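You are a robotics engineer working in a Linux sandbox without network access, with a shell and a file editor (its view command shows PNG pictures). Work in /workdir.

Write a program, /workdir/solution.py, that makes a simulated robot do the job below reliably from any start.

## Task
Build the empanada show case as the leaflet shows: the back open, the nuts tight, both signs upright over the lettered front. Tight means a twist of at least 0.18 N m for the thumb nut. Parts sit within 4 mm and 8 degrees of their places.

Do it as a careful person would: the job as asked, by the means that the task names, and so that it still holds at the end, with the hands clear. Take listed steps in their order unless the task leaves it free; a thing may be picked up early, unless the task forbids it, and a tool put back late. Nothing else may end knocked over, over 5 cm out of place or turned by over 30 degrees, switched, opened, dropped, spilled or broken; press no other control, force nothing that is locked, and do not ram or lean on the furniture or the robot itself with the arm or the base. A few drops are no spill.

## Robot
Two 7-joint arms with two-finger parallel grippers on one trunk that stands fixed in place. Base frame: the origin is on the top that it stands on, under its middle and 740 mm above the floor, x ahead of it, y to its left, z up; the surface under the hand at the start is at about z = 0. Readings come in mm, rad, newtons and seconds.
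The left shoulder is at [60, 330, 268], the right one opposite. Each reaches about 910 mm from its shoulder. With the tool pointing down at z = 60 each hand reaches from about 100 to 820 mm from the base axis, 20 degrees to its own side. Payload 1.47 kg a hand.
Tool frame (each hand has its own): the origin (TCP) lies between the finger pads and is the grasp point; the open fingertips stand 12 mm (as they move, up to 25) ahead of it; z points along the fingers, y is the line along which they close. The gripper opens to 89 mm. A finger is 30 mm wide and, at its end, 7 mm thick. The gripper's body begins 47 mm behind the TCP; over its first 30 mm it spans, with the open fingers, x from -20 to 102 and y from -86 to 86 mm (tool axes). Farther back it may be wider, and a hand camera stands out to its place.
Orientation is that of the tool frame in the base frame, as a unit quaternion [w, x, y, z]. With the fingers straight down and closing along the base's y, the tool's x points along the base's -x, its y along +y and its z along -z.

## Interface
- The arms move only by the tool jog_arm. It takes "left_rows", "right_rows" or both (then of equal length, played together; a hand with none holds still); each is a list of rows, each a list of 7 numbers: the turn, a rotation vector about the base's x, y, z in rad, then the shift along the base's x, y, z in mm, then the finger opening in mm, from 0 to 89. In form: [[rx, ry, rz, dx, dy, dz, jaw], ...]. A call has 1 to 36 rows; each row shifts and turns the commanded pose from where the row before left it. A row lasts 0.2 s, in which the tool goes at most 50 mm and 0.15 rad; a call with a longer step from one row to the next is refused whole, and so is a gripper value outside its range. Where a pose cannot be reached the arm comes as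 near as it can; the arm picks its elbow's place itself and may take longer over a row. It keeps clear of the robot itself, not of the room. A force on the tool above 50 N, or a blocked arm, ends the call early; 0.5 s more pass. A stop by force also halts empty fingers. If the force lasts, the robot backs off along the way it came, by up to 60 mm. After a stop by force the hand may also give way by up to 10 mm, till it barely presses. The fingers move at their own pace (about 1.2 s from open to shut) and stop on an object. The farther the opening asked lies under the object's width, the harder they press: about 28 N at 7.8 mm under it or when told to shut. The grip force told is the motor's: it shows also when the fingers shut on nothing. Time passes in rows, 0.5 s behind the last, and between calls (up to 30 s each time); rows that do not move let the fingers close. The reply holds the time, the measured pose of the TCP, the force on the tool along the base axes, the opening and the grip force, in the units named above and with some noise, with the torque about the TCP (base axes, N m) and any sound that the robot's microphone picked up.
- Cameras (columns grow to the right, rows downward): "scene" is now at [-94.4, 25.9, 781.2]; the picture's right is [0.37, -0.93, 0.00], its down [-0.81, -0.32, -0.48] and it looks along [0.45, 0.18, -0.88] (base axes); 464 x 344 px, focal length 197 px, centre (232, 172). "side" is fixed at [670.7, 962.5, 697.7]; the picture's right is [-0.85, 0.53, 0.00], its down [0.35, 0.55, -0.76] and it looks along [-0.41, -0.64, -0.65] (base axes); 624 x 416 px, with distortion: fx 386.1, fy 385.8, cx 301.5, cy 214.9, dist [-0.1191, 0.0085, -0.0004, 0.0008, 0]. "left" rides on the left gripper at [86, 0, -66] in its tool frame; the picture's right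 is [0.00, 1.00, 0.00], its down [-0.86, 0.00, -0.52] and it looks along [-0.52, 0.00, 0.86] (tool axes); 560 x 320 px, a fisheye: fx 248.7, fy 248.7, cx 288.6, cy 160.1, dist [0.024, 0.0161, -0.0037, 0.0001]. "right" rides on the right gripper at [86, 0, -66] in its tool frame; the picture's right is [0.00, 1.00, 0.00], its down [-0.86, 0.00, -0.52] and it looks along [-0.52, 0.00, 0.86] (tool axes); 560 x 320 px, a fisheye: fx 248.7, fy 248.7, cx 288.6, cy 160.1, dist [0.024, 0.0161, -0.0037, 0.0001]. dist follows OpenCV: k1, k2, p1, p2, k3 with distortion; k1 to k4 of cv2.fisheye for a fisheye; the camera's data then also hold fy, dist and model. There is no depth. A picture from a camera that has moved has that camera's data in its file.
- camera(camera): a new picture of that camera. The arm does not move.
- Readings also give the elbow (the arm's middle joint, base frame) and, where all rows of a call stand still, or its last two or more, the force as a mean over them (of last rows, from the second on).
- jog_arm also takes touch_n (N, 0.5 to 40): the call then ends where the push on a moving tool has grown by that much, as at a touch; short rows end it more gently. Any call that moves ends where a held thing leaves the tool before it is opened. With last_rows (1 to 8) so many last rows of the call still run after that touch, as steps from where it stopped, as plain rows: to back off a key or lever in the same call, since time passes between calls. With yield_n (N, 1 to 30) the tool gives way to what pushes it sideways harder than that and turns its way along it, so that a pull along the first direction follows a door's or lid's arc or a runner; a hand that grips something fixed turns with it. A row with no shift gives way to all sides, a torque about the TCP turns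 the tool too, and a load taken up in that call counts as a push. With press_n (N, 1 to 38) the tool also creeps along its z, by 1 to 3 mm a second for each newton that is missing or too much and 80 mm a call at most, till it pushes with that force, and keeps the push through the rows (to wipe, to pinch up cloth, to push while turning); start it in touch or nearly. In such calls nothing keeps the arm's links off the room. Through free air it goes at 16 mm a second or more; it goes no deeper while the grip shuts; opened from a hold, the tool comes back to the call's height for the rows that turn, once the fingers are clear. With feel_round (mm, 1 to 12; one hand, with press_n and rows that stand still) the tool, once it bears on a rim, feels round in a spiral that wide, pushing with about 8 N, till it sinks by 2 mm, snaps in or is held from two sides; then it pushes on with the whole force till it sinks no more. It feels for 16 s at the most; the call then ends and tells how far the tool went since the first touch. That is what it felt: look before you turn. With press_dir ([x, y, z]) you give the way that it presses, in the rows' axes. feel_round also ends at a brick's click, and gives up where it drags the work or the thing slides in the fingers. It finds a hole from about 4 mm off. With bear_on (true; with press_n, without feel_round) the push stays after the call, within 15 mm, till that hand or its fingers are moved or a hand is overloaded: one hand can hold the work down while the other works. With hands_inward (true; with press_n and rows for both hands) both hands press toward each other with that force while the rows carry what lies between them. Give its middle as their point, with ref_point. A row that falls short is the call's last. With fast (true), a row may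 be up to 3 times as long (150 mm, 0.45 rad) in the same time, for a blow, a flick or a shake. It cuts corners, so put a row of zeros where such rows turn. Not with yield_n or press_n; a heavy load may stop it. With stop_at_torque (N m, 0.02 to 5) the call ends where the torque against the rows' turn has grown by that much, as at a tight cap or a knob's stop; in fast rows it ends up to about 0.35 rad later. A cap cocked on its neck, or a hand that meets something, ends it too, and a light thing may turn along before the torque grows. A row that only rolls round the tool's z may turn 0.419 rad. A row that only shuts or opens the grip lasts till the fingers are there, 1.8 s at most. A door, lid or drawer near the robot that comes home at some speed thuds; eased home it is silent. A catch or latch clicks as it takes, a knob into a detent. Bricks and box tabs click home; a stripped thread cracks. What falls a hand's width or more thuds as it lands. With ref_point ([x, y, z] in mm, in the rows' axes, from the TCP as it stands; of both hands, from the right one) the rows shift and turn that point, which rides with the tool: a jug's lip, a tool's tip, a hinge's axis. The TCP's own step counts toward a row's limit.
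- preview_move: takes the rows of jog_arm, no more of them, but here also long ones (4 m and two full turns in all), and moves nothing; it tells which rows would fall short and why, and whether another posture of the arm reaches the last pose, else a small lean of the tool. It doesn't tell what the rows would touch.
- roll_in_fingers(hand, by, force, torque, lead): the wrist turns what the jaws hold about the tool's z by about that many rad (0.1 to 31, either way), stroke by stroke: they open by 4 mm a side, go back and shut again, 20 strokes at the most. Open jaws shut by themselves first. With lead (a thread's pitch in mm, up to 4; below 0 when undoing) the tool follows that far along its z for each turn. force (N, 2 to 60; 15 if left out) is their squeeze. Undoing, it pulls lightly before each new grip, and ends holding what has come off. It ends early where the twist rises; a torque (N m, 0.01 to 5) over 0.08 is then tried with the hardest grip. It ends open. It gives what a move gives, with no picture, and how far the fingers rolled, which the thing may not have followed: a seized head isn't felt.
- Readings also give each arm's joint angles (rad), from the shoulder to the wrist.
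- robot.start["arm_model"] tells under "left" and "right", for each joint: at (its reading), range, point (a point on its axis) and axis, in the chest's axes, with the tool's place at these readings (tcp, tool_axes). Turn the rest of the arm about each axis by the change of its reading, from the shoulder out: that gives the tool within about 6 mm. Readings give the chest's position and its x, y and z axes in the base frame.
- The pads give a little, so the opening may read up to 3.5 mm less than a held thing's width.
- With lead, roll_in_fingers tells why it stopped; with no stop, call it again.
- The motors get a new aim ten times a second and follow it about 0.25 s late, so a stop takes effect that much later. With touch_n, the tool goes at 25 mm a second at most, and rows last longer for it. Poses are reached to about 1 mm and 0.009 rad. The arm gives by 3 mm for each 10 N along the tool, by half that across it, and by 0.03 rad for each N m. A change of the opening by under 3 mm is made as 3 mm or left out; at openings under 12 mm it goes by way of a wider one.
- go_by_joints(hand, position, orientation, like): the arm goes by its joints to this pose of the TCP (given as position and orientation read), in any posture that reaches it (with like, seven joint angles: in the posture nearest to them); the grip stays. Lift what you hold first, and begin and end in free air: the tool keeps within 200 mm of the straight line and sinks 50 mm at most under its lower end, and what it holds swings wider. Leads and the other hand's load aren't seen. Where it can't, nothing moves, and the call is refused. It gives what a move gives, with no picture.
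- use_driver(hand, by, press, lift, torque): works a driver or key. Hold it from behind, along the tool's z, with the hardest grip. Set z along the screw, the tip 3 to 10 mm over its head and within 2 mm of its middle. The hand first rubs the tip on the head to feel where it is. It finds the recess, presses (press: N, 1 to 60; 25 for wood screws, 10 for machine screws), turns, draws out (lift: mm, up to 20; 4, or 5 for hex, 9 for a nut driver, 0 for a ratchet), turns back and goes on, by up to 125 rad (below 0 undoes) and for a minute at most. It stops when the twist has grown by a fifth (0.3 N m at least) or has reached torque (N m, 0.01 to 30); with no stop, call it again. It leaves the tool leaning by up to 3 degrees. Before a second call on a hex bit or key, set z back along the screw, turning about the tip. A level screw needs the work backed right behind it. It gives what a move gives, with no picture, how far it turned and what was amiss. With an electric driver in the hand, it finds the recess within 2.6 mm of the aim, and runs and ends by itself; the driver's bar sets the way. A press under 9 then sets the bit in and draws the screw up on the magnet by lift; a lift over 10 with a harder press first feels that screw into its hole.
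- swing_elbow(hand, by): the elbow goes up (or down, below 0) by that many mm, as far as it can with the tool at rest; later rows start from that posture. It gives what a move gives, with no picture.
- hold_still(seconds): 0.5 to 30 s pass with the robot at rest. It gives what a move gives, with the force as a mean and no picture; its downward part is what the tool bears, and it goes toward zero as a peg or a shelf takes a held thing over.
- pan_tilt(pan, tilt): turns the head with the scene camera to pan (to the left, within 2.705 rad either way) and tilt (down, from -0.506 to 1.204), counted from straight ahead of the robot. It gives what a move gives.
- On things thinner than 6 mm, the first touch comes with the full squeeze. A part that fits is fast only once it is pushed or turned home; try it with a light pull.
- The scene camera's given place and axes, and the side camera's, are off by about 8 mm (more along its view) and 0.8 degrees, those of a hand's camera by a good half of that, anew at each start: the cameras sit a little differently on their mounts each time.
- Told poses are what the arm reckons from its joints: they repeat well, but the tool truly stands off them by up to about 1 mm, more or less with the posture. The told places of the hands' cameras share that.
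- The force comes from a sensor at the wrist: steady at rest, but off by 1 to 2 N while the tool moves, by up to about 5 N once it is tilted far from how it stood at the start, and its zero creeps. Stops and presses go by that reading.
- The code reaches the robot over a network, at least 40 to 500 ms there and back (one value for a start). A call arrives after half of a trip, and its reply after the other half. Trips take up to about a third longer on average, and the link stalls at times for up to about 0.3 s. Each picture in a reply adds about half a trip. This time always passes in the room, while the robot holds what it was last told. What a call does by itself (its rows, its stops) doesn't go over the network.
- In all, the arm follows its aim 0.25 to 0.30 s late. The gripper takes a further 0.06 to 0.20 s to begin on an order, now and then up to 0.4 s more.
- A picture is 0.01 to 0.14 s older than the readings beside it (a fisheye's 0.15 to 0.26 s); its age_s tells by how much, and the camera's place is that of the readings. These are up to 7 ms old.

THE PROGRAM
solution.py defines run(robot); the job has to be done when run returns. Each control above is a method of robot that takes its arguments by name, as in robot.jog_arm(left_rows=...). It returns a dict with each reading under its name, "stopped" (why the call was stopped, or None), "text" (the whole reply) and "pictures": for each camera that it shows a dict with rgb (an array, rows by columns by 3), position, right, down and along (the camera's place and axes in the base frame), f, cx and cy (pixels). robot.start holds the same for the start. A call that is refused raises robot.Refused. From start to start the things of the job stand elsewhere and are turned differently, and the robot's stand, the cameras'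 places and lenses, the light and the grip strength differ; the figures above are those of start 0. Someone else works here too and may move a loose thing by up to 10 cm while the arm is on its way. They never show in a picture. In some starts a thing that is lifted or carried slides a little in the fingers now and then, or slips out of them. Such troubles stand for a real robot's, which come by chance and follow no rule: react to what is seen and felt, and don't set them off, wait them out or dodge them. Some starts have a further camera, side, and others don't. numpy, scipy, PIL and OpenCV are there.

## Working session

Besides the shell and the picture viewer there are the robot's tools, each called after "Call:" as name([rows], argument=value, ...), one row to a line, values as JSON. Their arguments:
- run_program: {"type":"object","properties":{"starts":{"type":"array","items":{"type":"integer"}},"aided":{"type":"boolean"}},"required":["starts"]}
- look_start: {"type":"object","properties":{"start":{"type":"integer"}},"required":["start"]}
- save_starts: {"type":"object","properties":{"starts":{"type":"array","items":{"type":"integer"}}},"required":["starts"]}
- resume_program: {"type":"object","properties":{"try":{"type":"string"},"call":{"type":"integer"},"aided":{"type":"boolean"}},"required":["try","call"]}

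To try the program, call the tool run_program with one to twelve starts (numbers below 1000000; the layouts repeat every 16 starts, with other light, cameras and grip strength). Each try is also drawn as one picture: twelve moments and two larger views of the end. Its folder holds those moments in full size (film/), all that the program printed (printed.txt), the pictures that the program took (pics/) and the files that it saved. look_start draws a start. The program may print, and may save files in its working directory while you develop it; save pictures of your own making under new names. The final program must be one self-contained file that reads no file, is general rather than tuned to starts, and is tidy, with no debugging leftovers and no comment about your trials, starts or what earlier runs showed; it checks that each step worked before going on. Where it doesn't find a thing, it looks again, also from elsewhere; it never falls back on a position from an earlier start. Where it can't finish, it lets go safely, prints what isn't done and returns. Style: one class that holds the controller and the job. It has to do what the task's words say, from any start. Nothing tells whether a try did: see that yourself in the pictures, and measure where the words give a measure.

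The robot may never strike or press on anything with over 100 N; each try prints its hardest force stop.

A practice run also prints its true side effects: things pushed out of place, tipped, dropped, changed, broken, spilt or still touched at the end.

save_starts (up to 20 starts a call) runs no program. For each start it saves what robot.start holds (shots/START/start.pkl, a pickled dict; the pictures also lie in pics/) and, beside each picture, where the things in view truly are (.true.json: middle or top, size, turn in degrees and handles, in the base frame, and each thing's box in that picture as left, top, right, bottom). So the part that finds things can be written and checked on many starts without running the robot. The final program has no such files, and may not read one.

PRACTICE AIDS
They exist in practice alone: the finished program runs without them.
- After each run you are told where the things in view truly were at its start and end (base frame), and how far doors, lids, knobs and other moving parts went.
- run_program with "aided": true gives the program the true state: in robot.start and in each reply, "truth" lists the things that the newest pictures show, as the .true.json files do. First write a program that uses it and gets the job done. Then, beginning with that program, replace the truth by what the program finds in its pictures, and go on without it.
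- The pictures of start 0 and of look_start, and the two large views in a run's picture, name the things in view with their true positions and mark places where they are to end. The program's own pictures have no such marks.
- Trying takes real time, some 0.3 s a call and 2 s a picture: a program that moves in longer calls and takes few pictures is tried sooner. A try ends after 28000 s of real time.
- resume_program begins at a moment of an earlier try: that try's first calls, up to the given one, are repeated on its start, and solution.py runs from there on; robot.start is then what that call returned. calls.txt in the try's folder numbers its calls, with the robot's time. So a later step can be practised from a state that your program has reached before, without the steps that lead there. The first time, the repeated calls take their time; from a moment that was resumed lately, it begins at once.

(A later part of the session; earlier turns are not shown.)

```bash
cd /workdir; cat src/c_find.py src/c_hand.py
```

```text
    # ---------------------------------------------------------------- keeping track of things

    def look(self):
        self.call('hold_still', seconds=0.5)
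        return self.develop(self.call('camera', camera=self.hand)['pictures'][self.hand], self.tool(), self.read('width'))

    def look_round(self, place):
        """Views of a place from all the sides that the arm gets to with ease."""
        self.grip(89)
        views = []
        for twist in range(-154, 155, 44):
            tools = [self.upright(*self.polar(place)[:2], CRUISE + 10, twist) @ pose(x=away) for away in (160, 110, 60, 0)]
            tools = [tool for tool in tools if self.strain(tool) < 30 and self.berth(at(tool, hand_points(89))).min() > 20]
            with suppress(OutOfReach):
                for tool in tools[:1]:
                    self.travel(tool)
                    views.append(self.look())
        return views

    def has(self, kind):
        return [thing for thing in self.built if thing.kind == kind]

    def stock(self, kind):
        return [thing for thing in self.loose if thing.kind == kind]

    def missing(self, kind):
        return COUNT.get(kind, 1) - len(self.has(kind)) - len(self.stock(kind))

    def calibrate(self, views):
        """Finds the base, with its front towards the robot, and measures the camera's mount on it."""
        score, base = self.spot('base', views, [])[0]
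        if score < 0.4:
            raise Trouble('the base is not in sight')
        base = base @ pose(yaw=180 * (base[:2, 1] @ base[:2, 3] < 0))
        for turn in (90, 0, -90, 180):
            tool = base @ pose(z=CRUISE - 30, yaw=turn) @ pose(x=-60) @ DOWN
            self.travel(tool)
            views = views + [self.look()]
        self.case = self.align_camera(views, base)

    def survey(self, wanted):
        """Looks over the whole table and takes stock, with a closer search if a wanted thing has gone astray."""
        views = []
        for x, y, yaw in SURVEY:
            self.travel(pose(x, y, CRUISE + 55, yaw=yaw) @ pose(pitch=12) @ DOWN)
            views.append(self.look())
        if self.case is None:
            self.calibrate(views)
        elif not self.track_case(views):
            self.seek_case(views)
        before, self.loose = self.loose, []
        for kind in ('roof', *RACKS, 'tray', *ROUND):
            self.identify(kind, views, [thing for thing in before if thing.kind == kind and not thing.astray])
        for rack in [thing for thing in self.loose if thing.kind in RACKS]:
            self.check_slots(rack, views, before)
        self.loose += [thing for thing in before if thing.astray and thing.kind != wanted]
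        for thing in before:
            if thing.astray and thing.kind == wanted:
                self.seek(wanted, thing.where)
        if self.missing(wanted) > 0:
            for _, rough in self.rummage(wanted, views, TABLE, 2, 100):
                if self.missing(wanted) > 0:
                    self.seek(wanted, middle(wanted, rough))

    def identify(self, kind, views, known):
        """Adds the things of a kind that stand on the table to the stock: found by colour, borne out by their edges."""
        doubt = (8, 8, 0, 0, 0, 0 if kind in ROUND else 4)
        fits = [self.fit(kind, thing.where, views, doubt) for thing in known]
        self.loose += [Thing(kind, where) for where, quality in fits if quality > 0.6]
        count = self.missing(kind)
        if count < 1:
            return
        taken = [('base', self.case)] + [(thing.kind, thing.where) for thing in self.loose]
        parts = [(kind, pose())] + [(part, pose(x, y, SIZE[kind][2])) for part, x, y in RACKS.get(kind, [])]
        found = []
        for score, rough in self.spot(kind, views, taken, count + 2):
            options = [rough @ pose(yaw=turn) for turn in (turns(kind) if kind in RACKS else [0])]
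            if known and kind in RACKS:
                options = [nearest(options, known[0].where)]
            where, quality = max((self.fit(parts, option, views, doubt) for option in options), key=lambda fit: fit[1])
            if score + quality > 0.8:
                found.append((score + quality, where))
        self.loose += [Thing(kind, where) for _, where in sorted(found, key=lambda pair: -pair[0])[:count]]
        if kind in RACKS and not found:
            self.loose += known  # something may cover it

    def check_slots(self, rack, views, before):
        """Adds the parts in a rack to the stock. Glass hardly shows from above, so a pane counts till it is taken."""
        for kind, x, y in RACKS[rack.kind]:
            slot, where = (rack.kind, x, y), rack.where @ pose(x, y, SIZE[rack.kind][2])
            if kind in PANES:
                there = any(thing.slot == slot for thing in before) or all(thing.kind != rack.kind for thing in before)
            else:
                where, quality = self.fit(kind, where, views, (2, 2, 0, 0, 0, 1))
                there = quality > 0.55
            if there:
                self.loose.append(Thing(kind, where, slot))

    def seek(self, kind, place):
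        """Looks closely round a place for things of a kind, however they lie, and puts them in the stock."""
        views = self.look_round(place)
        near = [thing for thing in self.stock(kind) if not thing.slot and apart(thing.where, place) < 160]
        self.loose = [thing for thing in self.loose if all(thing is not other for other in near)]
        for _ in range(2 + len(near)):
            roughs = self.rummage(kind, views, place[:2, 3] + [[-190], [190]], 8, 15)
            fits = sorted((self.fit_any(kind, rough, views) for _, rough in roughs), key=lambda fit: -fit[1])
            fits = [self.fit_any(kind, where, views) for where, _ in fits[:3]]
            where, quality = max(fits, key=lambda fit: fit[1], default=(None, 0))
            if quality < (0.45 if kind in PANES else 0.62) or self.room(middle(kind, where)[None, :3, 3]) < -3:
                break
            if kind in SIGNS and self.upside_down(where, views):
                where = flipped(kind, where)
            self.loose.append(Thing(kind, rested(kind, where)))
            if self.missing(kind) < 1 and len(near) < 2:
                break

    def fit_any(self, kind, rough, views):
        """The exact pose of a thing that may lie in any way, and the share of its edges that bear it out."""
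        if kind in ROUND:
            rough = pose(*middle(kind, rough)[:3, 3] - [0, 0, halves(kind)[2]])
        elif rough[2, 2] < 0:
            rough = flipped(kind, rough)
        twists, twist = {'post': ((0, 22, 45, 67), 11), 'roof': ((0, 180), 4)}.get(kind, ((0,), 4 * (kind not in ROUND)))
        fits = [self.fit(kind, rough @ pose(yaw=turn), views, (5, 5, 5, 4, 4, twist), middle(kind, rough)) for turn in twists]
        where = max(fits, key=lambda fit: fit[1])[0]
        return self.fit(kind, where, views, (3, 3, 14 if kind == 'post' else 3, 2, 2, twist), middle(kind, where))

    def upside_down(self, sign, views):
        """Tells whether the lettering, which belongs in the upper half of a sign, is in the lower half of its pose."""
        votes = 0
        for view in views:
            eye = at(inv(sign), view.told[:3, 3])
            face = np.copysign(3, eye[1])
            pixels = self.project(view, at(sign, [block((-22, face, low), (22, face, low + 8), 1) for low in (11, 25)]))
            if self.sample(view.free, pixels).all():
                lower, upper = self.sample(view.rgb, pixels).std(1).sum(1)
                votes += (eye[1] / norm(eye)) ** 2 * (lower - upper) / (lower + upper + 5)
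        return votes > 0

    def landmarks(self):
        """The parts of the case that show where it stands, as far as it is built."""
        tips = [('rod tip', pose(x, y)) for x, y in RODS]
        if self.has('roof'):
            nuts = [('nut', nut.where) for nut in self.has('nut')]
            return [('roof', pose(z=EAVES))] + nuts + tips[len(nuts):]
        rods = [('rod', place) for _, place in tips if all(apart(place, post.where) > 1 for post in self.has('post'))]
        rings = [] if self.has('tray') else [('ring', pose(x, 0, DECK)) for x in RINGS]
        return [('base', pose())] + tips + rods + rings

    def track_case(self, views, doubt=(3, 3, 0, 0, 0, 1)):
        """Follows small shifts of the case; tells whether it is still there."""
        where, quality = self.fit(self.landmarks(), self.case, views, doubt)
        if quality > 0.4:
            self.case = where
        return quality > 0.4

    def seek_case(self, views):
        kind, height = ('roof', EAVES) if self.has('roof') else ('base', 0)
        _, rough = self.spot(kind, views, [], floor=height)[0]
        self.case = rough @ pose(z=-height, yaw=180 * (rough[:2, 0] @ self.case[:2, 0] < 0))
        if not self.track_case(views, (8, 8, 0, 0, 0, 4)):
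            raise Trouble('the case is not in sight')

    def track_loose(self, thing):
        """Takes a new look at a thing on the table; a thin one in a rack is placed with the help of the rack."""
        kind = thing.kind
        parts = [] if kind in PANES else [(kind, pose())]
        if thing.slot and kind != 'post':
            rack, x, y = thing.slot
            parts.append((rack, pose(-x, -y, -SIZE[rack][2])))
        doubt = (7, 7, 0, 0, 0, 0 if kind in ROUND else 4)
        where, quality = self.fit(parts, thing.where, [self.look()], doubt, pose(*middle(kind, thing.where)[:3, 3]))
        if quality < 0.35:
            raise Trouble(f'the {kind} is not where it was')
        thing.where = where

    def track_held(self, view):
        """Measures how far the held thing has slid down in the fingers, then masks it out of the view."""
        kind = self.held.kind
        if kind not in PANES + SIGNS:
            doubt = (4, 0, 10, 0, 3, 0) if kind in ('tray', 'roof') else (0, 0, 10, 0, 0, 0)
            fits = [self.fit(kind, view.tool @ self.hold @ pose(z=-slide), [view], doubt) for slide in (4, 18, 30)]
            where, quality = max(fits, key=lambda fit: fit[1] - abs((inv(self.hold) @ inv(view.tool) @ fit[0])[2, 3]) / 300)
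            if quality > 0.4:
                self.hold = inv(view.tool) @ where
        self.mask_held(view, kind, self.hold)

    def mask_held(self, view, kind, hold):
        half_x, half_y, height = np.add(SIZE[kind], 1)
        self.hide(view, at(view.tool @ hold, block((-half_x, -half_y, 0), (half_x, half_y, height), 10)))

    # ---------------------------------------------------------------- taking and setting down

    def grasps(self, thing):
        """The ways to take a thing, in groups, of which the first that has one within reach is used."""
        kind, where = thing.kind, thing.where
        if kind in SIGNS and slant(where) > 50 or where[2, 2] < -0.5:
            return pinches(kind, where, (37, 45, 53)), pinches(kind, where, (90, 75, 110, 130))
        grasps = [where @ pose(0, HANDLE * (kind == 'roof'), GRASP[kind][0], yaw=turn) for turn in turns(kind)]
        cramped = thing.astray or self.cramped(where, thing) > 0 or self.berth(at(where, [[0, 0, 250]]))[0] < 100
        if cramped and kind in ROUND:  # lean about the low corner of the fingertips
            grasps += [grasp @ pose(z=(8 - shift) * np.sin(np.radians(lean)) - 23.5, pitch=side * lean) @ pose(-shift * side, 0, 25)
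                       for grasp in grasps for lean, shift in ((12, 8), (22, 8), (30, 8), (26, 3), (32, 4)) for side in (1, -1)]
        grasps = [grasp @ DOWN for grasp in grasps]
        if cramped and kind == 'post':
            return grasps + pinches(kind, where, (30, 42, 54)), pinches(kind, where, (90, 72))
        return grasps,

    def approach(self, groups, opening, thing, lift):
        for tools in groups:
            with suppress(OutOfReach):
                self.tried.append(self.go_over(tools, opening, thing, lift))
                self.jaw = self.opening = opening
                return self.tried[-1]
        raise OutOfReach(f'the hand finds no way to the {thing.kind}')

    def shut_on(self, thing, width):
        self.width = width
        self.grip(width - 9)
        if not self.gripping():
            raise Trouble(f'the fingers missed the {thing.kind}')
        self.held, self.loose = thing, [other for other in self.loose if other is not thing]

    def take(self, thing):
        """Picks a thing up, looking at it from high up and from close by."""
        kind = thing.kind
        height, width, opening = GRASP[kind]
        by_edges = kind in SIGNS and thing.where[2, 2] < np.cos(np.radians(50))
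        if by_edges:
            width, opening = 2 * SIZE[kind][0], 2 * SIZE[kind][0] + 9
        lift = 0 if kind in ROUND else 26  # straight up, out of its rack
        tool = self.approach(self.grasps(thing), opening, thing, lift)
        if kind == 'post' and tool[:3, 2] @ thing.where[:3, 2] > 0:
            thing.where = flipped(kind, thing.where)
        grasp = inv(thing.where) @ tool
        hover = pose(z=height - max(top for *_, top in bulk(kind)) - 40)
        for _ in range(2):
            self.track_loose(thing)
            self.move(thing.where @ grasp @ hover)
        if self.touch(pose(z=3 * by_edges) @ thing.where @ grasp, 5, 5):
            raise Trouble(f'the fingers met something at the {kind}')
        if by_edges and self.touch(pose(z=-6.5) @ self.aim, 1.5, 1):  # down to what it lies on
            self.move(pose(z=1.5) @ self.aim)
        self.shut_on(thing, width)
        missed = (inv(self.tool()) @ thing.where @ grasp)[0, 3]  # the fingers centre it the other way
        self.hold = pose(x=missed) @ inv(grasp)
        self.move(pose(z=lift) @ self.aim if lift else self.aim @ pose(z=-22), 6)
        self.rise()

    def scoop(self, pane):
        """Takes a fallen pane by an edge; if it lies flat, the lower finger first tips it up into line with the hand."""
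        kind, opening = pane.kind, 36

        def around(edge, side, tilt, depth, gap):
            """The tool with an edge so deep between the fingers and so far over the lower one, and steeper by a tilt."""
            return edge @ pose(roll=-tilt) @ pose(0, opening / 2 - 2 - gap, fingertip(opening) - depth, yaw=side) @ DOWN

        for tilt, depth, gap in ((0, 32, 16), (0, 22, 6), (18, 24, 4), (33, 18, 3), (46, 14, 3)):
            bites = [bite for bite in edge_bites(kind, pane.where) if tilt < 20 or bite[3] < 40]
            tools = [around(edge, side, tilt, depth, gap) for _, edge, side, _ in bites]
            with suppress(OutOfReach):
                tool = self.approach([tools], opening, pane, 60)
                break
        else:
            raise OutOfReach(f'the hand finds no way to the {kind}')
        where, edge, side, _ = bites[[other is tool for other in tools].index(True)]
        self.move(tool @ pose(z=-45))
        if self.touch(tool, 3, 3):
            raise Trouble(f'the fingers met something at the {kind}')
        if tilt:
            hinge = edge @ pose(z=at(inv(edge) @ middle(kind, where), corners(kind))[:, 2].min())
            if not self.follow([around(hinge @ pose(roll=-tipped) @ inv(hinge) @ edge, side, tilt - tipped, depth, 0)
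                                for tipped in np.linspace(0, tilt, 2 + tilt // 4)]):
                raise Trouble(f'the {kind} would not tip up')
        self.shut_on(pane, GRASP[kind][1])
        self.hold = inv(around(edge, side, 0, depth, opening / 2 - 2)) @ where
        self.cruise = CRUISE + 85  # it may hang by a corner
        self.move(pose(z=30) @ self.aim, 6)
        self.rise()

    def regrip(self):
        """Lets the held pane stand between loosened fingers, and brings them to the middle of its top edge."""
        pane, self.held, self.cruise = self.held, None, CRUISE
        self.loose.append(pane)
        self.grip(13)
        self.move(nearest(self.grasps(pane)[0], self.aim), 6)
        self.shut_on(pane, GRASP[pane.kind][1])
        self.hold = inv(self.aim) @ pane.where
        self.rise()

    def release(self):
        """Lets go and draws the hand back."""
        self.held = None
        self.grip(self.opening)
        self.move(self.aim @ pose(z=-30), 15)
        self.rise()

    def fetch(self, kind):
        """Takes a thing of a kind, a stray one first, and changes the grasp till the fingers point along its upright."""
        if not self.stock(kind):
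            raise Trouble(f'no {kind} is in sight')
        thing = min(self.stock(kind), key=lambda thing: (not thing.astray, apart(thing.where, self.case)))
        if kind in PANES and thing.astray:
            self.scoop(thing)
            self.stand()
            self.opening = GRASP[kind][2]
            return self.regrip()
        for _ in range(4):
            self.take(thing)
            if self.hold[2, 2] < -0.995:
                return
            self.set_down()
        raise Trouble(f'the {kind} could not be taken from above')

    def cramped(self, spot, ignore=None):
        """How ill a spot on the table suits an upright hand, also once the case stands at its full height."""
        beside = (abs(at(inv(self.case), spot[:3, 3])[:2]) - SIZE['base'][:2]).max()
        low, high = at(spot, [[[0, 0, 0]], [[0, 0, 95]]])
        return (max(0, 45 - self.room(low, ignore)) + max(0, 75 - min(self.room(high, ignore), self.berth(high)[0], beside))
                + self.strain(self.upright(*self.polar(spot)[:2], 30, 0)))

    def free_spots(self, kind, rest):
        """Poses on open patches of the table: near the hand, and if possible right of the case, out of the panes' way."""
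        spots = [pose(x, y) for x, y in block(*BENCH, 30)]
        spots.sort(key=lambda spot: 30 * self.cramped(spot) + apart(spot, self.aim) + 400 * (spot[1, 3] > self.case[1, 3]))
        spots = [spot @ pose(yaw=turn) @ rest for spot in spots[:20] for turn in range(0, 360, 45)]
        spots = (spot for spot in spots if self.room(at(middle(kind, spot), block(-halves(kind), halves(kind), 15))) > 12)
        if slant(rest) > 45:  # it is to be taken from there with a leaning hand
            spots = (spot for spot in spots if any(self.strain(tool) < 10 for tool in self.ranked(pinches(kind, spot, [45]), 65)))
        return list(itertools.islice(spots, 32))

    def free_nuts(self):
        """Moves the nuts away from the arm's foot and from the case, while the hand can still lean over that."""
        def cost(nut):
            return 100 * sum(apart(nut.where, tool) < 20 for tool in self.tried) - self.polar(nut.where)[1]

        for _ in range(4):
            nuts = [nut for nut in self.stock('nut') if nut.astray or self.cramped(nut.where, nut) > 20]
            if nuts:
                self.take(min(nuts, key=cost))
                self.set_down()

    def stand(self):
        """Stands the held thing on a free patch of the table, or lays it there if it is held from the side.

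        A wide thing, or a thin one from a rack, goes back to where it was.
        """
        thing, kind, rest = self.held, self.held.kind, pose()
        if self.hold[2, 2] > -0.45:
            x, y = -self.hold[2, :2] / norm(self.hold[2, :2])
            rest = pose(z=SIZE[kind][1], roll=90 * y, pitch=-90 * x) @ pose(z=-halves(kind)[2])
        if kind == 'post':
            thing.slot = None
        spots = [thing.where] if thing.slot or kind in ('tray', 'roof') else self.free_spots(kind, rest)
        thing.where = self.go_over([spot @ inv(self.hold) for spot in spots], self.opening) @ self.hold
        self.move(pose(z=45) @ thing.where @ inv(self.hold))
        if thing.slot:
            self.enter(thing.where[2, 3] + 10)
        if not self.touch(pose(z=-20) @ thing.where @ inv(self.hold), 2, 4):
            raise Trouble(f'the {kind} met no table')

    def set_down(self):
        self.stand()
        self.loose.append(self.held)
        self.release()
```

```bash
cd /workdir; cat src/c_job.py src/dev.py; cat off.py; cat x6.py; cat lg
```

```text
    # ---------------------------------------------------------------- building

    def bring(self, place, entry):
        """Carries the held thing to just over the entry, the height at which it first meets the case."""
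        kind = self.held.kind
        options = [self.case @ place @ pose(yaw=turn) @ inv(self.hold) for turn in ([0] if kind == 'roof' else turns(kind))]
        place = inv(self.case) @ self.go_over(options, self.opening) @ self.hold
        hover = pose(z=entry + 14 - place[2, 3])
        for close in (False, True)[:1 + (entry + GRASP[kind][0] < CRUISE - 70)]:
            view = self.look()
            self.track_held(view)
            hidden = kind in ('tray', 'roof') or (close and kind == 'tea light')
            if not hidden and not self.track_case([view]):
                raise Trouble('the case is not where it was')
            self.move(hover @ self.case @ place @ inv(self.hold))

    def above(self, level):
        """How far the held thing's underside is over a level."""
        return (self.tool() @ self.hold)[2, 3] - level

    def sink(self, level, force, step=3):
        """Lowers the held thing till it touches or is a little under a level; tells whether it got there."""
        if self.above(level) > -4:
            self.touch(pose(z=-self.above(level) - 5) @ self.aim, force, step)
        if self.above(level) > 2.5:  # it may have slid in the fingers
            self.track_held(self.look())
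        return self.above(level) < 2.5

    def enter(self, entry):
        """Lowers the held thing into the mouth of its place, feeling round where it bears on the rim."""
        for radius in (3, 5):
            if self.sink(entry - 5, 3) or self.sink(entry - 5, 6, 2):
                return
            self.feel(radius)
        if not self.sink(entry - 5, 6, 2):
            raise Trouble(f'the {self.held.kind} found no way in')

    def settle(self, level, nudges=()):
        """Lowers the held thing till it stands on its seat, nudging it where it catches."""
        if self.above(level) > 30:
            self.sink(level + 20, 7, 5)
        start = self.aim
        for nudge in (None, *nudges):
            if nudge is not None:
                self.move(pose(z=self.aim[2, 3] + 2 - start[2, 3]) @ start @ nudge)
            if self.sink(level, 6, 2):
                if self.above(level) < -3.5:
                    raise Trouble(f'the {self.held.kind} met no seat')
                return
        raise Trouble(f'the {self.held.kind} would not go home')

    def insert(self, place, entry):
        self.bring(place, entry)
        self.enter(entry)
        self.settle(place[2, 3])

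    def set_light(self, place):
        self.insert(place, DECK + 6)

    def set_tray(self, place):
        self.bring(place, LEDGE + 9)
        self.settle(LEDGE, [pose(x, y, -10) for x, y in ((2.5, 0), (-2.5, 0), (0, 2.5), (0, -2.5))])

    def set_post(self, place):
        """Threads the post on its rod and brings its foot down inside the bracket at the deck's corner."""
        self.bring(place, ROD_TOP)
        self.enter(ROD_TOP)
        x, y, _ = self.aim[:3, :3].T @ self.case[:3, :3] @ -np.sign(place[:3, 3])  # inward, in the tool's axes
        self.settle(DECK, [pose(roll=-lean * y, pitch=lean * x, yaw=turn)
                           for lean, turn in ((0.6, 0), (0.6, 2), (0.6, -2), (1.1, 0), (-0.5, 0))])

    def set_pane(self, place):
        """Dips one corner into its slot, slides it to the slot's back, and levels the pane into the other slot."""
        self.bring(place, EAVES + 10)
        half = SIZE[self.held.kind][0]
        corner = self.aim @ self.hold @ pose(x=half)
        corner[2, 3] = EAVES
        dip = np.degrees(4 / half)

        def posed(along, across, height, dip=dip, swing=0):
            return corner @ pose(along, across, height, yaw=swing) @ pose(pitch=dip) @ pose(x=-half) @ inv(self.hold)

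        def dipped(tool):
            return at(inv(corner) @ tool @ self.hold, [half, 0, 0])

        self.move(posed(4, 8, 30), 10)
        if not self.touch(posed(4, 8, -6), 2, 3):  # down on the post: the pane may have slid in the fingers
            raise Trouble('the pane met no post')
        self.hold = pose(z=dipped(self.tool())[2]) @ self.hold
        self.follow([posed(4, 8, 3), posed(4, 8, 3), posed(-7, 8, 3), posed(-7, 8, 3)])
        self.move(posed(-7, 0, 3, swing=-dip), 4)  # the far end stays beside its rod
        if not self.touch(posed(15, 0, 3, swing=-dip), 2, 1.2):  # along to the rod, which stands in the post's middle
            raise Trouble('the pane met no rod')
        along = dipped(self.tool())[0] - 5.5
        self.move(posed(along, 0, 3, swing=-dip))
        for across in SEARCH:
            self.move(posed(along, across, 3), 10)
            if not self.touch(posed(along, across, -4.5), 2, 2):
                break
        else:
            raise Trouble('the pane found no slot')
        self.touch(posed(along + 5, across, -4.5), 2, 1)
        along = dipped(self.aim)[0] - 0.3
        for swing in np.degrees(np.array(SEARCH) / (2 * half)):
            self.move(posed(along, across, -4.5, dip, swing), 2)
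            self.touch(posed(along, across, -6, 0, swing), 2.5, 1)
            if at(self.tool() @ self.hold, [-half, 0, 0])[2] < EAVES - 3:
                break
        else:
            raise Trouble('the pane found no second slot')
        self.touch(posed(along - 0.7, across, -25, 0, swing), 4, 3)
        self.settle(DECK)

    def set_roof(self, place):
        """Threads the roof on the rods; it may catch once more where their thread ends."""
        self.bring(place, ROD_TOP)
        self.enter(ROD_TOP)
        for turn in (0, 0.4, -0.8):
            if self.sink(EAVES, 6, 2):
                break
            self.move(self.aim @ pose(yaw=turn))
            self.feel(2)
        self.settle(EAVES)

    def set_sign(self, place):
        """Touches the roof with the sign, which may have slid in the fingers, then puts it in its holder."""
        self.bring(place, HOLDER_TOP + 8)
        over = self.aim
        self.move(pose(*15 * self.case[:3, 1]) @ over)
        if not self.touch(pose(z=-self.above(ROOF_TOP) - 6) @ self.aim, 2):
            raise Trouble('the sign met no roof')
        self.hold = pose(z=self.above(ROOF_TOP)) @ self.hold
        self.move(pose(z=HOLDER_TOP - ROOF_TOP + 4) @ self.aim)
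        self.move(pose(z=self.aim[2, 3] - over[2, 3]) @ over, 10)
        self.enter(HOLDER_TOP)
        self.settle(ROOF_TOP)

    def set_nut(self, place):
        self.bring(place, ROD_TOP)
        for radius in (3, 4, 5):
            self.enter(ROD_TOP)
            over = self.aim
            caught = self.touch(over @ pose(y=4), 2.5, 1)  # a nut that is on its rod can't go sideways
            self.move(over)
            if caught:
                return self.screw(place)
            self.feel(radius)
        raise Trouble('the nut found no rod')

    def screw(self, place):
        """Runs the nut down with long strokes of the wrist and a light grip, then tightens it."""
        nut, self.held = self.held, None
        width = GRASP['nut'][1]
        bearing, distance, *_ = self.polar(self.aim @ self.hold)
        twists = np.arange(-165, 166, 5)
        fits = [place[1, 3] < 0 or self.upright(bearing, distance, height, t)[:3, 0] @ self.case[:3, 1] < 0.4 for t in twists]
        span = max((list(run) for fit, run in itertools.groupby(zip(twists, fits), key=lambda pair: pair[1]) if fit), key=len)
        first, last = span[-1][0], span[0][0]
        floor = ROOF_TOP + GRASP['nut'][0]
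        height = self.tool()[2, 3]

        def stroke(start, end, low, step=23):
            count = int(abs(end - start) / step) + 1
            return [self.upright(bearing, distance, low, t) for t in np.linspace(start, end, count + 1)[1:]]

        with suppress(OutOfReach):
            for _ in range(int(10 * 360 / (first - last))):
                twist, was = self.polar(self.aim)[3], self.aim[2, 3]
                path = [self.aim, pose(z=9) @ self.aim, *stroke(twist, first, was + 9)]
                height = max(floor, height - PITCH * (first - last) / 360)
                path += [self.upright(bearing, distance, height, first)] * 2
                self.follow(path, [width + 8] * (len(path) - 1) + [width - 4])
                tight = not self.follow(stroke(first, last, height), stop_at_torque=0.1)
                if not self.gripping():
                    raise Trouble('the nut came off its rod')
                if tight:
                    break
        for _ in range(8):
            reply = self.call('roll_in_fingers', hand=self.hand, by=6, torque=TIGHT, lead=PITCH)
            self.aim = self.tool()
            if 'rose to the torque' in reply['text']:
                self.held = nut
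                return
        raise Trouble('the nut never came tight')

    def look_across(self, where, turns):
        """A view of a place from the handiest of some directions."""
        self.go_over([where @ pose(z=CRUISE - where[2, 3], yaw=turn) @ pose(x=-70) @ DOWN for turn in turns], self.jaw)
        return self.look()

    def in_place(self, kind, place):
        """Checks in a picture, and if in doubt in a second one, that a part is where it belongs."""
        for across in (False, True)[kind in PANES:]:
            view = self.look_across(self.case @ place, (90, -90)) if across else self.look()
            self.track_case([view])
            where, quality = self.fit(kind, self.case @ place, [view], (3, 3, 0, 0, 0, 0 if kind in ROUND else 2))
            if quality > 0.5 and apart(where, self.case @ place) < 4:
                return True
        return False

    def clear_hand(self):
        """Frees the hand after a mishap, setting down what it still holds."""
        if self.held:
            self.rise()
            self.set_down()
        self.cruise = CRUISE
        self.grip(self.opening)
        self.rise()

    def attempt(self, kind, place, method):
        self.fetch(kind)
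        for again in (False, True, True):
            try:
                method(place)
                break
            except Trouble as trouble:
                if not self.held:
                    raise
                print(f'{kind}: {trouble}')
                self.rise()
        else:
            raise Trouble(f'the {kind} would not go in')
        self.release()
        self.built.append(Thing(kind, place))
        if not self.in_place(kind, place):
            print(f'{kind}: it does not show in its place')

    def persist(self, kind, action, *arguments):
        """Tries an action on a kind of thing till it works, taking stock anew after each mishap."""
        self.tried, unsure = [], not self.stock(kind)
        for again in range(6):
            try:
                if again:
                    self.clear_hand()
                if unsure:
                    self.survey(kind)
                return action(*arguments)
            except (Trouble, self.robot.Refused) as trouble:
                print(f'{kind}: {trouble}')
                unsure = not isinstance(trouble, OutOfReach)
        raise Trouble(f'the {kind} is not in place')

    def build_in(self, kind, place, method):
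        """One step of the leaflet."""
        self.persist(kind, self.attempt, kind, place, method)

    def steps(self):
        yield from (('tea light', pose(x, 0, DECK), self.set_light) for x in RINGS)
        yield 'tray', pose(z=LEDGE), self.set_tray
        yield from (('post', pose(x, y, DECK), self.set_post) for x, y in RODS)
        yield from (('short pane', pose(x, 0, DECK, yaw=90), self.set_pane) for x in (-RODS[0][0], RODS[0][0]))
        yield 'long pane', pose(0, RODS[0][1], DECK), self.set_pane
        yield 'roof', pose(z=EAVES), self.set_roof
        yield from (('nut', pose(x, y, ROOF_TOP), self.set_nut) for x, y in RODS)
        yield from ((kind, pose(x, y, ROOF_TOP), self.set_sign) for kind, (x, y) in HOLDERS.items())

    def run(self):
        steps = list(self.steps())
        try:
            self.use('right')
            self.travel(self.upright(-65, 470, CRUISE + 85, 35))
            self.use('left')
            for kind, place, method in steps:
                self.build_in(kind, place, method)
                if kind == 'tray':
                    with suppress(Trouble):
                        self.persist('nut', self.free_nuts)
                    self.clear_hand()
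        except (Trouble, self.robot.Refused) as trouble:
            left = [kind for kind, *_ in steps[len(self.built):]]
            with suppress(Trouble, self.robot.Refused):
                self.clear_hand()
            print(f'Stopped: {trouble}. Not done:', ', '.join(left))
        else:
            print('The show case is built.')


def run(robot):
    Builder(robot).run()


# ======================================================================== development wrapper
import pickle, time, traceback
np.set_printoptions(precision=1, suppress=True, linewidth=250)
WALL = 4500
NAMES = {'roof': 'show case roof', 'tray': 'warming tray', 'tea light': 'tea light', 'nut': 'thumb nut', 'post': 'slotted post',
         'base': 'show case base', 'black sign': 'black flavour sign', 'yellow sign': 'yellow flavour sign',
         'long pane': 'long pane', 'short pane': 'short pane'}


class Dev(Builder):
    def __init__(s, robot):
        s.log = open('log.txt', 'w'); s.views = []; s.fits = []; s.truth = []; s.known = {}; s.quiet = 0; s.wall = {}; s.t0 = time.time(); s.drop = None; s.states = []; s.anys = []
        super().__init__(robot)

    def say(s, *a):
        print('%6.1f' % s.reading['time'], *a, file=s.log, flush=True)

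    def call(s, control, **k):
        t0 = time.time()
        if t0 - s.t0 > WALL: raise KeyboardInterrupt
        try: r = super().call(control, **k); s.wall[control] = s.wall.get(control, 0) + time.time() - t0
        except s.robot.Refused as e:
            s.say('REFUSED', control, e, k.get('position')); raise
        extra = [l for l in r['text'].split('\n') if not l.startswith(('left_', 'right_', 'chest', 'time', 'head', 'stops so far', 'every row', 'left joints allow', 'right joints allow'))]
        extra = [l.split('; the commanded')[0].replace('the force on the tool changed by as much as was asked', 'TOUCH').replace(' (left hand)', '') for l in extra]
        if r.get('truth') is not None:
            s.truth = r['truth']['things'] if isinstance(r['truth'], dict) else r['truth']
        if control not in ('camera', 'hold_still', 'preview_move') or (extra and control != 'camera'):
            rows = k.get(s.hand + '_rows', [])
            opts = {a: b for a, b in k.items() if a not in ('left_rows', 'right_rows', 'position', 'orientation', 'like', 'hand')}
            t = s.tool(); p = s.polar(t)
            loc = '' if s.case is None or apart(t, s.case) > 150 else 'case%s' % at(inv(s.case), t[:3, 3])[:2]
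            s.say('  ', control[:4], len(rows) or '', opts or '', t[:3, 3], loc, 'tw%.0f' % p[3], 'j3 %.2f' % s.read('joint angles')[2], *([s.read('joint angles')] if 'out of reach' in r['text'] else []), 'w', s.read('width'),
                  'F', np.array(s.read('ft_force')), 'T', s.read('torque'), *extra)
        return r

    def look(s):
        v = super().look(); v.index = len(s.views)
        cv2.imwrite('v%03d.png' % v.index, v.lens['rgb'][:, :, ::-1])
        s.views.append(dict(lens={k: x for k, x in v.lens.items() if k != 'rgb'}, tool=v.tool, width=s.read('width'), truth=s.truth, time=s.reading['time'],
                            held=s.held and (s.held.kind, s.hold)))
        if s.held:
            k = s.held.kind; T = [t for t in s.truth if t['name'] == NAMES[k]]
            h = max(b[4] for b in bulk(k)) / 2; c = at(v.tool @ s.hold, [0, 0, h])
            if T:
                t = min(T, key=lambda t: norm(np.array(t['centre']) - c))
                s.say('   truth in hand', (np.array(t['centre']) - c) @ v.tool[:3, :3], 'tilt', t['tilt'])
        return v

    def fit(s, kind, guess, views, doubt, frame=None):
        w, q = super().fit(kind, guess, views, doubt, frame)
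        if s.quiet: return w, q
        held = bool(s.held and kind == s.held.kind and doubt[2])
        parts = kind; kind = kind if isinstance(kind, str) else 'base' if guess is s.case else kind[0][0]; kind = ('long pane' if abs(parts[0][1][0, 3]) < 1 else 'short pane') if kind == 'pane rack' and len(parts) == 1 else kind
        s.fits.append(dict(parts=parts, kind=kind, guess=guess, views=[v.index for v in views], doubt=doubt, frame=frame, held=held, where=w, q=q, mount=s.mount, white=s.white))
        f = guess if frame is None else frame
        d = difference(inv(f) @ guess, inv(f) @ w)
        if len(views) == 1 or kind in RACKS or kind == 'base' or kind.endswith('pane'): s.say(' fit#%d' % (len(s.fits) - 1), kind, 'v%d' % views[-1].index, 'q%.2f' % q, w[:2, 3], 'd', d[np.flatnonzero(doubt)], 'HELD' if held else s.versus(kind, w, views))
        return w, q

    def versus(s, kind, w, views):
        T = [t for v in views for t in s.views[v.index]['truth'] if t['name'] == NAMES.get(kind)]
        if not T: return ''
        c = at(w, [0, 0, max(b[4] for b in bulk(kind)) / 2 if kind != 'base' else 0])
        t = min(T, key=lambda t: norm(t['centre'] - c)); m = 15 if kind in ROUND else 90
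        return 'vs truth %s %.1f z%.0f tilt %s/%.0f' % (c - t['centre'], 0 if kind in ROUND else (heading(w) - t['yaw'] + m / 2) % m - m / 2, t['foot_top_z'][0], t['tilt'], np.degrees(np.arccos(np.clip(w[2, 2], -1, 1))))

    def fit_any(s, kind, rough, views):
        s.quiet += 1; w, q = super().fit_any(kind, rough, views); s.quiet -= 1
        s.fits.append(dict(parts=kind, kind=kind, guess=rough, views=[v.index for v in views], doubt=None, frame=None, held=False, where=w, q=q, mount=s.mount, white=s.white))
        s.anys.append((q, len(s.fits) - 1, w, views)); return w, q

    def rummage(s, kind, views, area, count, spacing):
        t0 = time.time(); r = super().rummage(kind, views, area, count, spacing)
        s.states.append(dict(kind=kind, views=[v.index for v in views], area=area, loose=[Thing(t.kind, t.where, t.slot) for t in s.loose], built=list(s.built), case=s.case, mount=s.mount, white=s.white))
        s.say(' rummage#%d' % (len(s.states) - 1), kind, 'v%d+%d' % (views[0].index, len(views)) if views else 'NO VIEWS', '%.0fs' % (time.time() - t0), *['%.2f%s' % (q, middle(kind, w)[:3, 3]) for q, w in r[:3]]); return r

    def seek(s, kind, place):
        s.say(' seek', kind, place[:3, 3]); s.anys = []; super().seek(kind, place)
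        for q, k, w, views in sorted(s.anys, key=lambda a: -a[0])[:2]: s.say('  any#%d' % k, 'q%.2f' % q, middle(kind, w)[:3, 3], s.versus(kind, w, views))
        for t in s.stock(kind):
            if not t.slot: s.say('  stock', kind, middle(kind, t.where)[:3, 3], 'z axis', t.where[:3, 2], s.versus(kind, t.where, s.anys[0][3]) if s.anys else '')

    def go_over(s, tools, opening, ignore=None, lift=0):
        t = super().go_over(tools, opening, ignore, lift)
        s.say(' chose', t[:3, 3], 'slant %.0f twist %.0f room %.0f berth %.0f strain %.0f' % (slant(t), s.polar(t)[3], s.room(at(t, hand_points(opening)), ignore), s.berth(at(t, hand_points(opening))).min(), s.strain(t))); return t

    def follow(s, path, jaws=None, **o):
        """Practice drop: opens the fingers after s.drop rows of a carry."""
        if s.held and s.drop is not None and not o:
            if s.drop < len(path):
                k, s.drop = s.drop, None; w = s.width
                path = (list(path) + [path[-1]] * 4)[:k + 4]; s.say('DROP', s.held.kind, path[k][:3, 3])
                held, s.held = s.held, None
                super().follow(path, [s.jaw] * k + [min(89, w + 5)] * 4); s.held = held; s.grip(max(0, w - 9))
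                return True
            s.drop -= len(path)
        return super().follow(path, jaws, **o)

    def layout(s):
        T = s.robot.start.get('truth') or []; T = T['things'] if isinstance(T, dict) else T
        L = [(400, 195), (408, 194), (390, 235), (374, 225), (388, 212), (413, 204), (376, 225), (392, 220), (414, 203), (399, 227), (390, 171), (358, 229), (404, 237), (369, 212), (396, 210), (399, 220)]
        return [int(norm(np.add(L, 0.5) - t['centre'][:2], axis=1).argmin()) for t in T if t['name'] == 'show case base'][0]

    def spot(s, kind, *a, **k):
        r = super().spot(kind, *a, **k); s.say(' spot', kind, *['%.2f%s' % (q, w[:2, 3]) for q, w in r]); return r

    def build_in(s, kind, place, method):
        s.say('=====', kind, place[:2, 3])
        try: super().build_in(kind, place, method)
        except Exception as e:
            print('GAVE UP', kind, '' if isinstance(e, Trouble) else traceback.format_exc(limit=-2)[-400:]); s.drop = None
            with suppress(Exception): s.clear_hand()

    def survey(s, wanted):
        n = len(s.views); s.say(' survey', wanted, 'v%d' % n); super().survey(wanted); seen = {}
        for v in s.views[n:]:
            for t in v['truth']: seen[t['name'], tuple(t['centre'])] = t
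        for t in seen.values():
            if t['tilt'] > 3 and t['name'] in NAMES.values(): s.say('TILTED', t['name'], t['centre'], 'case', at(inv(s.case), t['centre']), t['tilt'], t['foot_top_z'])
        if len(s.built): s.say(' stock', *['%s%s%s' % (t.kind, '*' * bool(t.astray), '' if t.slot else t.where[:2, 3].round()) for t in s.loose if t.kind not in RACKS])

    def take(s, thing):
        s.say(' take', thing.kind, thing.where[:3, 3], 'slant %.0f' % slant(thing.where), thing.slot or ''); super().take(thing)

    def scoop(s, thing):
        s.say(' scoop', thing.kind, thing.where[:3, 3], 'slant %.0f' % slant(thing.where)); super().scoop(thing)

    def stand(s):
        s.say(' stand', s.held.kind); super().stand()

    def steps(s):
        only = ONLY(s.layout()) if callable(ONLY) else ONLY
        return [step for k, step in enumerate(super().steps()) if only is None or k in only]


def run(robot):
    global print
    d = Dev(robot); plain = print
    def print(*a, **k):
        if 'file' not in k: d.say('PRINT', *a)
        plain(*a, **k)
    try: d.run()
    except KeyboardInterrupt: print('WALL')
    except Exception: print(traceback.format_exc(limit=-2)[-400:])
    d.say('END', 'wall %.0f' % (time.time() - d.t0), {k: int(v) for k, v in d.wall.items()}); plain('built', len(d.built)); plain('end', d.reading['time'], [t.kind for t in d.built][-1:])
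    flat = lambda things: [(t.kind, t.where, t.slot) for t in things]
    pickle.dump((d.views, d.fits), open('log.pkl', 'wb')); pickle.dump([dict(x, loose=flat(x['loose']), built=flat(x['built'])) for x in d.states], open('states.pkl', 'wb'))
import os; os.environ["OPENBLAS_NUM_THREADS"]="1"
import sys,time; sys.path.insert(0,'/workdir')
exec(''.join(open('/workdir/src/%s.py'%n).read() for n in ('a_head','b_move','b_see','c_find','c_hand','c_job')))
from data import *
from eng import save
np.set_printoptions(precision=2,suppress=True,linewidth=220)
START=pickle.load(open('/workdir/shots/0/start.pkl','rb'))
def mk(): return Builder(SimpleNamespace(start=START))
def dv(s,p):
    T=pose(*p['tool'][0]); T[:3,:3]=p['tool'][1]; return s.develop(p,T,p['width'])
def six(T): return np.r_[T[:3,3],np.degrees(Rotation.from_matrix(T[:3,:3]).as_rotvec())]
def xyw(T): return np.r_[T[:2,3],heading(T)]
def draw(s,v,items,sc=2,crop=None):
    im=cv2.resize(np.clip(v.rgb*(0.7+0.4*v.free[...,None]),0,255).astype(np.uint8),None,fx=sc,fy=sc,interpolation=cv2.INTER_CUBIC); c=np.array(im.shape[1::-1])/2
    for kind,T in items:
        p=s.probe(v,kind,T,2)
        if not len(p.points): continue
        o,f=s.peaks(p); c=((p.pixels.min(0)+p.pixels.max(0))/2+.5)*sc
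        for u,oo,ff in zip(p.pixels,o,f): cv2.circle(im,tuple(int(round(a)) for a in (u+.5)*sc-.5),1,(0,255,0) if ff and abs(oo)<1 else (255,0,255),-1)
    if crop: im=cv2.getRectSubPix(im,(crop,crop),tuple(map(float,c)))
    return im[::-1,::-1].copy()
class Run:
    def __init__(r,d):
        r.d=glob.glob('/workdir/runs/'+d)[0]; r.views,r.fits=pickle.load(open(r.d+'/log.pkl','rb')); r.s=mk(); r.s.mount=r.fits[-1]['mount']; r.s.white=r.fits[-1]['white']
    def view(r,i,mask=False):
        m=r.views[i]; v=r.s.develop(dict(m['lens'],rgb=cv2.imread(r.d+'/v%03d.png'%i)[:,:,::-1]),m['tool'],m['width']); v.index=i
        if mask and m['held']: r.s.mask_held(v,*m['held'])
        return v
    def refit(r,k,**o):
        f={**r.fits[k],**o}; return r.s.fit(f.get('parts',f['kind']),f['guess'],[r.view(i,f['frame'] is None) for i in f['views']],f['doubt'],f['frame'])
    def show(r,k,sc=2,crop=None,again=False,which=-1):
        f=r.fits[k]; w,q=r.refit(k) if again else (f['where'],f['q'])
        im=draw(r.s,r.view(f['views'][which],f['frame'] is None),[(f.get('parts',f['kind']),w)],sc,crop); cv2.putText(im,'%s #%d %s %.2f'%(r.d.split('start')[1],k,f['kind'],q),(4,14),0,.5,(0,255,255),1); return im
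def terr(r,f,w):
    from types import SimpleNamespace as N
    NAMES = {'roof': 'show case roof', 'tray': 'warming tray', 'tea light': 'tea light', 'nut': 'thumb nut', 'post': 'slotted post','base': 'show case base', 'black sign': 'black flavour sign', 'yellow sign': 'yellow flavour sign','long pane': 'long pane', 'short pane': 'short pane'}
    T=[t for i in f['views'] for t in r.views[i]['truth'] if t['name']==NAMES.get(f['kind'])]
    if not T: return None
    t=min(T,key=lambda t:norm(t['centre'][:2]-w[:2,3])); return np.r_[w[:2,3]-t['centre'][:2],(heading(w)-t['yaw']+45)%90-45]
def resid(r,k,w=None):
    f=r.fits[k]; w=r.refit(k)[0] if w is None else w; out=[]
    for i in f['views']:
        p=r.s.probe(r.view(i,f['frame'] is None),f.get('parts',f['kind']),w,3); o,fo=r.s.peaks(p)
        if len(o): out.append(np.c_[at(inv(w),p.points),o,fo,p.contrast.max(1),norm(p.points-p.view.told[:3,3],axis=1)/250])
    return np.vstack(out)

def job(s):
    s.use('right'); s.travel(s.upright(-65, 470, CRUISE + 85, 35)); s.use('left')
    steps = list(Builder.steps(s)); n = s.layout(); rng = np.random.default_rng(n + 100)
    def go(k, lo=None, hi=None):
        if s.reading['time'] > 1150: return
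        s.drop = lo and int(rng.integers(lo, hi)); s.build_in(*steps[k]); s.drop = None
    if n in (0, 4, 8):
        go(3, 8, 30); go(4, 8, 30); go(5, 8, 34); go(6, 8, 34)
    elif n in (2, 6, 10):
        go(0, 8, 26)
        for k in (3, 4, 5, 6, 10): go(k)
        go(15, 8, 26); go(16, 8, 26); go(11, 8, 26)
    else:
        if n in (3, 7): s.survey('nut'); s.persist('nut', s.free_nuts)
        for k in (2, 3, 4, 5, 6): go(k)
        go(7, 6, 26); go(8, 6, 30); go(9, 6, 30)
Dev.run = job
#!/bin/bash
sed -E -e 's/left joints allow a turn about the tool.s z of: \[[^]]*\]//; s/  */ /g; s/\[ /[/g; s/j3 [-0-9.]* //; s/\{.touch_n.: ([0-9.]*)\}/t\1/; s/stopped in row/stop/; s/, /,/g; s/jog_ //' "$@" | grep -v -E "fit#[0-9]* [a-z]* rack| spot "
```

```bash
cd /workdir; ls runs | tr '\n' ' '; echo; grep -h "TILTED" runs/029*/log.txt runs/030*/log.txt | grep -E "tea|nut" | sed 's/  */ /g' | sort -u -k3,8 | head -30; echo; grep -c "roll" runs/018*/log.txt; grep -h "left the fingers" runs/0[012]*/log.txt | sed 's/.*PRINT//' | sort | uniq -c
```

```text
002_start0 003_start0 004_start0 005_start0 006_start0 007_start0 008_start0 009_start0 010_start0 011_start0 012_start1 012_start2 012_start3 012_start4 013_start16 013_start21 013_start22 013_start23 013_start24 013_start25 013_start26 013_start27 013_start28 013_start29 013_start30 013_start31 014_start0 014_start1 014_start2 014_start3 015_start1 015_start11 015_start2 015_start4 015_start5 015_start6 016_start33 016_start34 016_start36 016_start37 016_start38 016_start43 017_start34 017_start43 018_start48 018_start49 018_start50 018_start51 018_start55 018_start56 018_start57 018_start58 018_start60 018_start61 018_start62 018_start63 019_start0 020_start0 021_start0 022_start0 023_start0 024_start0 025_start0 026_start0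 027_start0 028_start43 028_start48 028_start50 028_start51 028_start55 028_start63 029_start21 029_start25 029_start29 029_start3 029_start36 029_start38 029_start48 029_start50 029_start55 029_start56 029_start58 029_start63 030_start64 030_start65 030_start66 030_start67 030_start68 030_start69 030_start70 030_start71 030_start72 030_start73 030_start74 030_start75 031_start0 031_start11 031_start2 031_start3 031_start4 031_start5 031_start51 031_start6 031_start67 032_start0 032_start11 032_start2 032_start3 
 180.6 TILTED tea light [389.0, 200.0, 39.0] case [-27.1 -5.9 39. ] 13 [26.0, 52.0]
1109.7 TILTED thumb nut [227.0, 92.0, 11.0] case [ 108.4 -144.2 11. ] 157 [-2.0, 24.0]

runs/018_start48/log.txt:4
runs/018_start49/log.txt:4
runs/018_start50/log.txt:4
runs/018_start51/log.txt:2
runs/018_start55/log.txt:5
runs/018_start56/log.txt:4
runs/018_start57/log.txt:3
runs/018_start58/log.txt:8
runs/018_start60/log.txt:3
runs/018_start61/log.txt:0
runs/018_start62/log.txt:4
runs/018_start63/log.txt:1
      1  117.5 -> Trouble('the black sign left the fingers')
      1  118.6 -> Trouble('the tea light left the fingers')
      1  119.1 -> Trouble('the tea light left the fingers')
      1  119.5 -> Trouble('the tea light left the fingers')
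      1  128.3 -> Trouble('the black sign left the fingers')
      1  147.9 -> Trouble('the tea light left the fingers')
      1  148.0 -> Trouble('the tea light left the fingers')
      1  149.9 -> Trouble('the yellow sign left the fingers')
      1  152.4 -> Trouble('the tea light left the fingers')
      1  154.5 -> Trouble('the nut left the fingers')
      1  168.8 -> Trouble('the black sign left the fingers')
      1  170.7 -> Trouble('the black sign left the fingers')
      1  174.1 -> Trouble('the black sign left the fingers')
      1  177.8 -> Trouble('the nut left the fingers')
      1  179.1 -> Trouble('the nut left the fingers')
      1  187.7 -> Trouble('the yellow sign left the fingers')
      1  194.2 -> Trouble('the yellow sign left the fingers')
      1  197.7 -> Trouble('the yellow sign left the fingers')
      1  209.6 -> Trouble('the nut left the fingers')
      1  212.8 -> Trouble('the nut left the fingers')
      1  227.6 -> Trouble('the post left the fingers')
      1  227.7 -> Trouble('the nut left the fingers')
      1  233.1 -> Trouble('the nut left the fingers')
      1  233.4 -> Trouble('the nut left the fingers')
      1  252.9 -> Trouble('the post left the fingers')
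      1  259.4 -> Trouble('the nut left the fingers')
      1  265.4 -> Trouble('the post left the fingers')
      1  268.1 -> Trouble('the nut left the fingers')
      1  277.7 -> Trouble('the post left the fingers')
      1  277.9 -> Trouble('the post left the fingers')
      1  288.8 -> Trouble('the post left the fingers')
      1  304.7 -> Trouble('the post left the fingers')
      1  311.1 -> Trouble('the post left the fingers')
      1  316.8 -> Trouble('the post left the fingers')
      1  332.5 -> Trouble('the short pane left the fingers')
      1  334.9 -> Trouble('the post left the fingers')
      1  337.1 -> Trouble('the post left the fingers')
      1  344.0 -> Trouble('the short pane left the fingers')
      1  345.1 -> Trouble('the post left the fingers')
      1  371.7 -> Trouble('the post left the fingers')
      1  379.8 -> Trouble('the short pane left the fingers')
      1  395.0 -> Trouble('the short pane left the fingers')
      1  396.6 -> Trouble('the long pane left the fingers')
      1  400.5 -> Trouble('the short pane left the fingers')
      1  402.7 -> Trouble('the post left the fingers')
      1  412.3 -> Trouble('the short pane left the fingers')
      1  417.4 -> Trouble('the long pane left the fingers')
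      1  455.7 -> Trouble('the short pane left the fingers')
      1  465.9 -> Trouble('the short pane left the fingers')
      1  481.6 -> Trouble('the long pane left the fingers')
      1  488.6 -> Trouble('the long pane left the fingers')
      1  long pane: the long pane left the fingers
      4  nut: the nut left the fingers
      3  post: the post left the fingers
      3  short pane: the short pane left the fingers
      7  tray: the tray left the fingers
```

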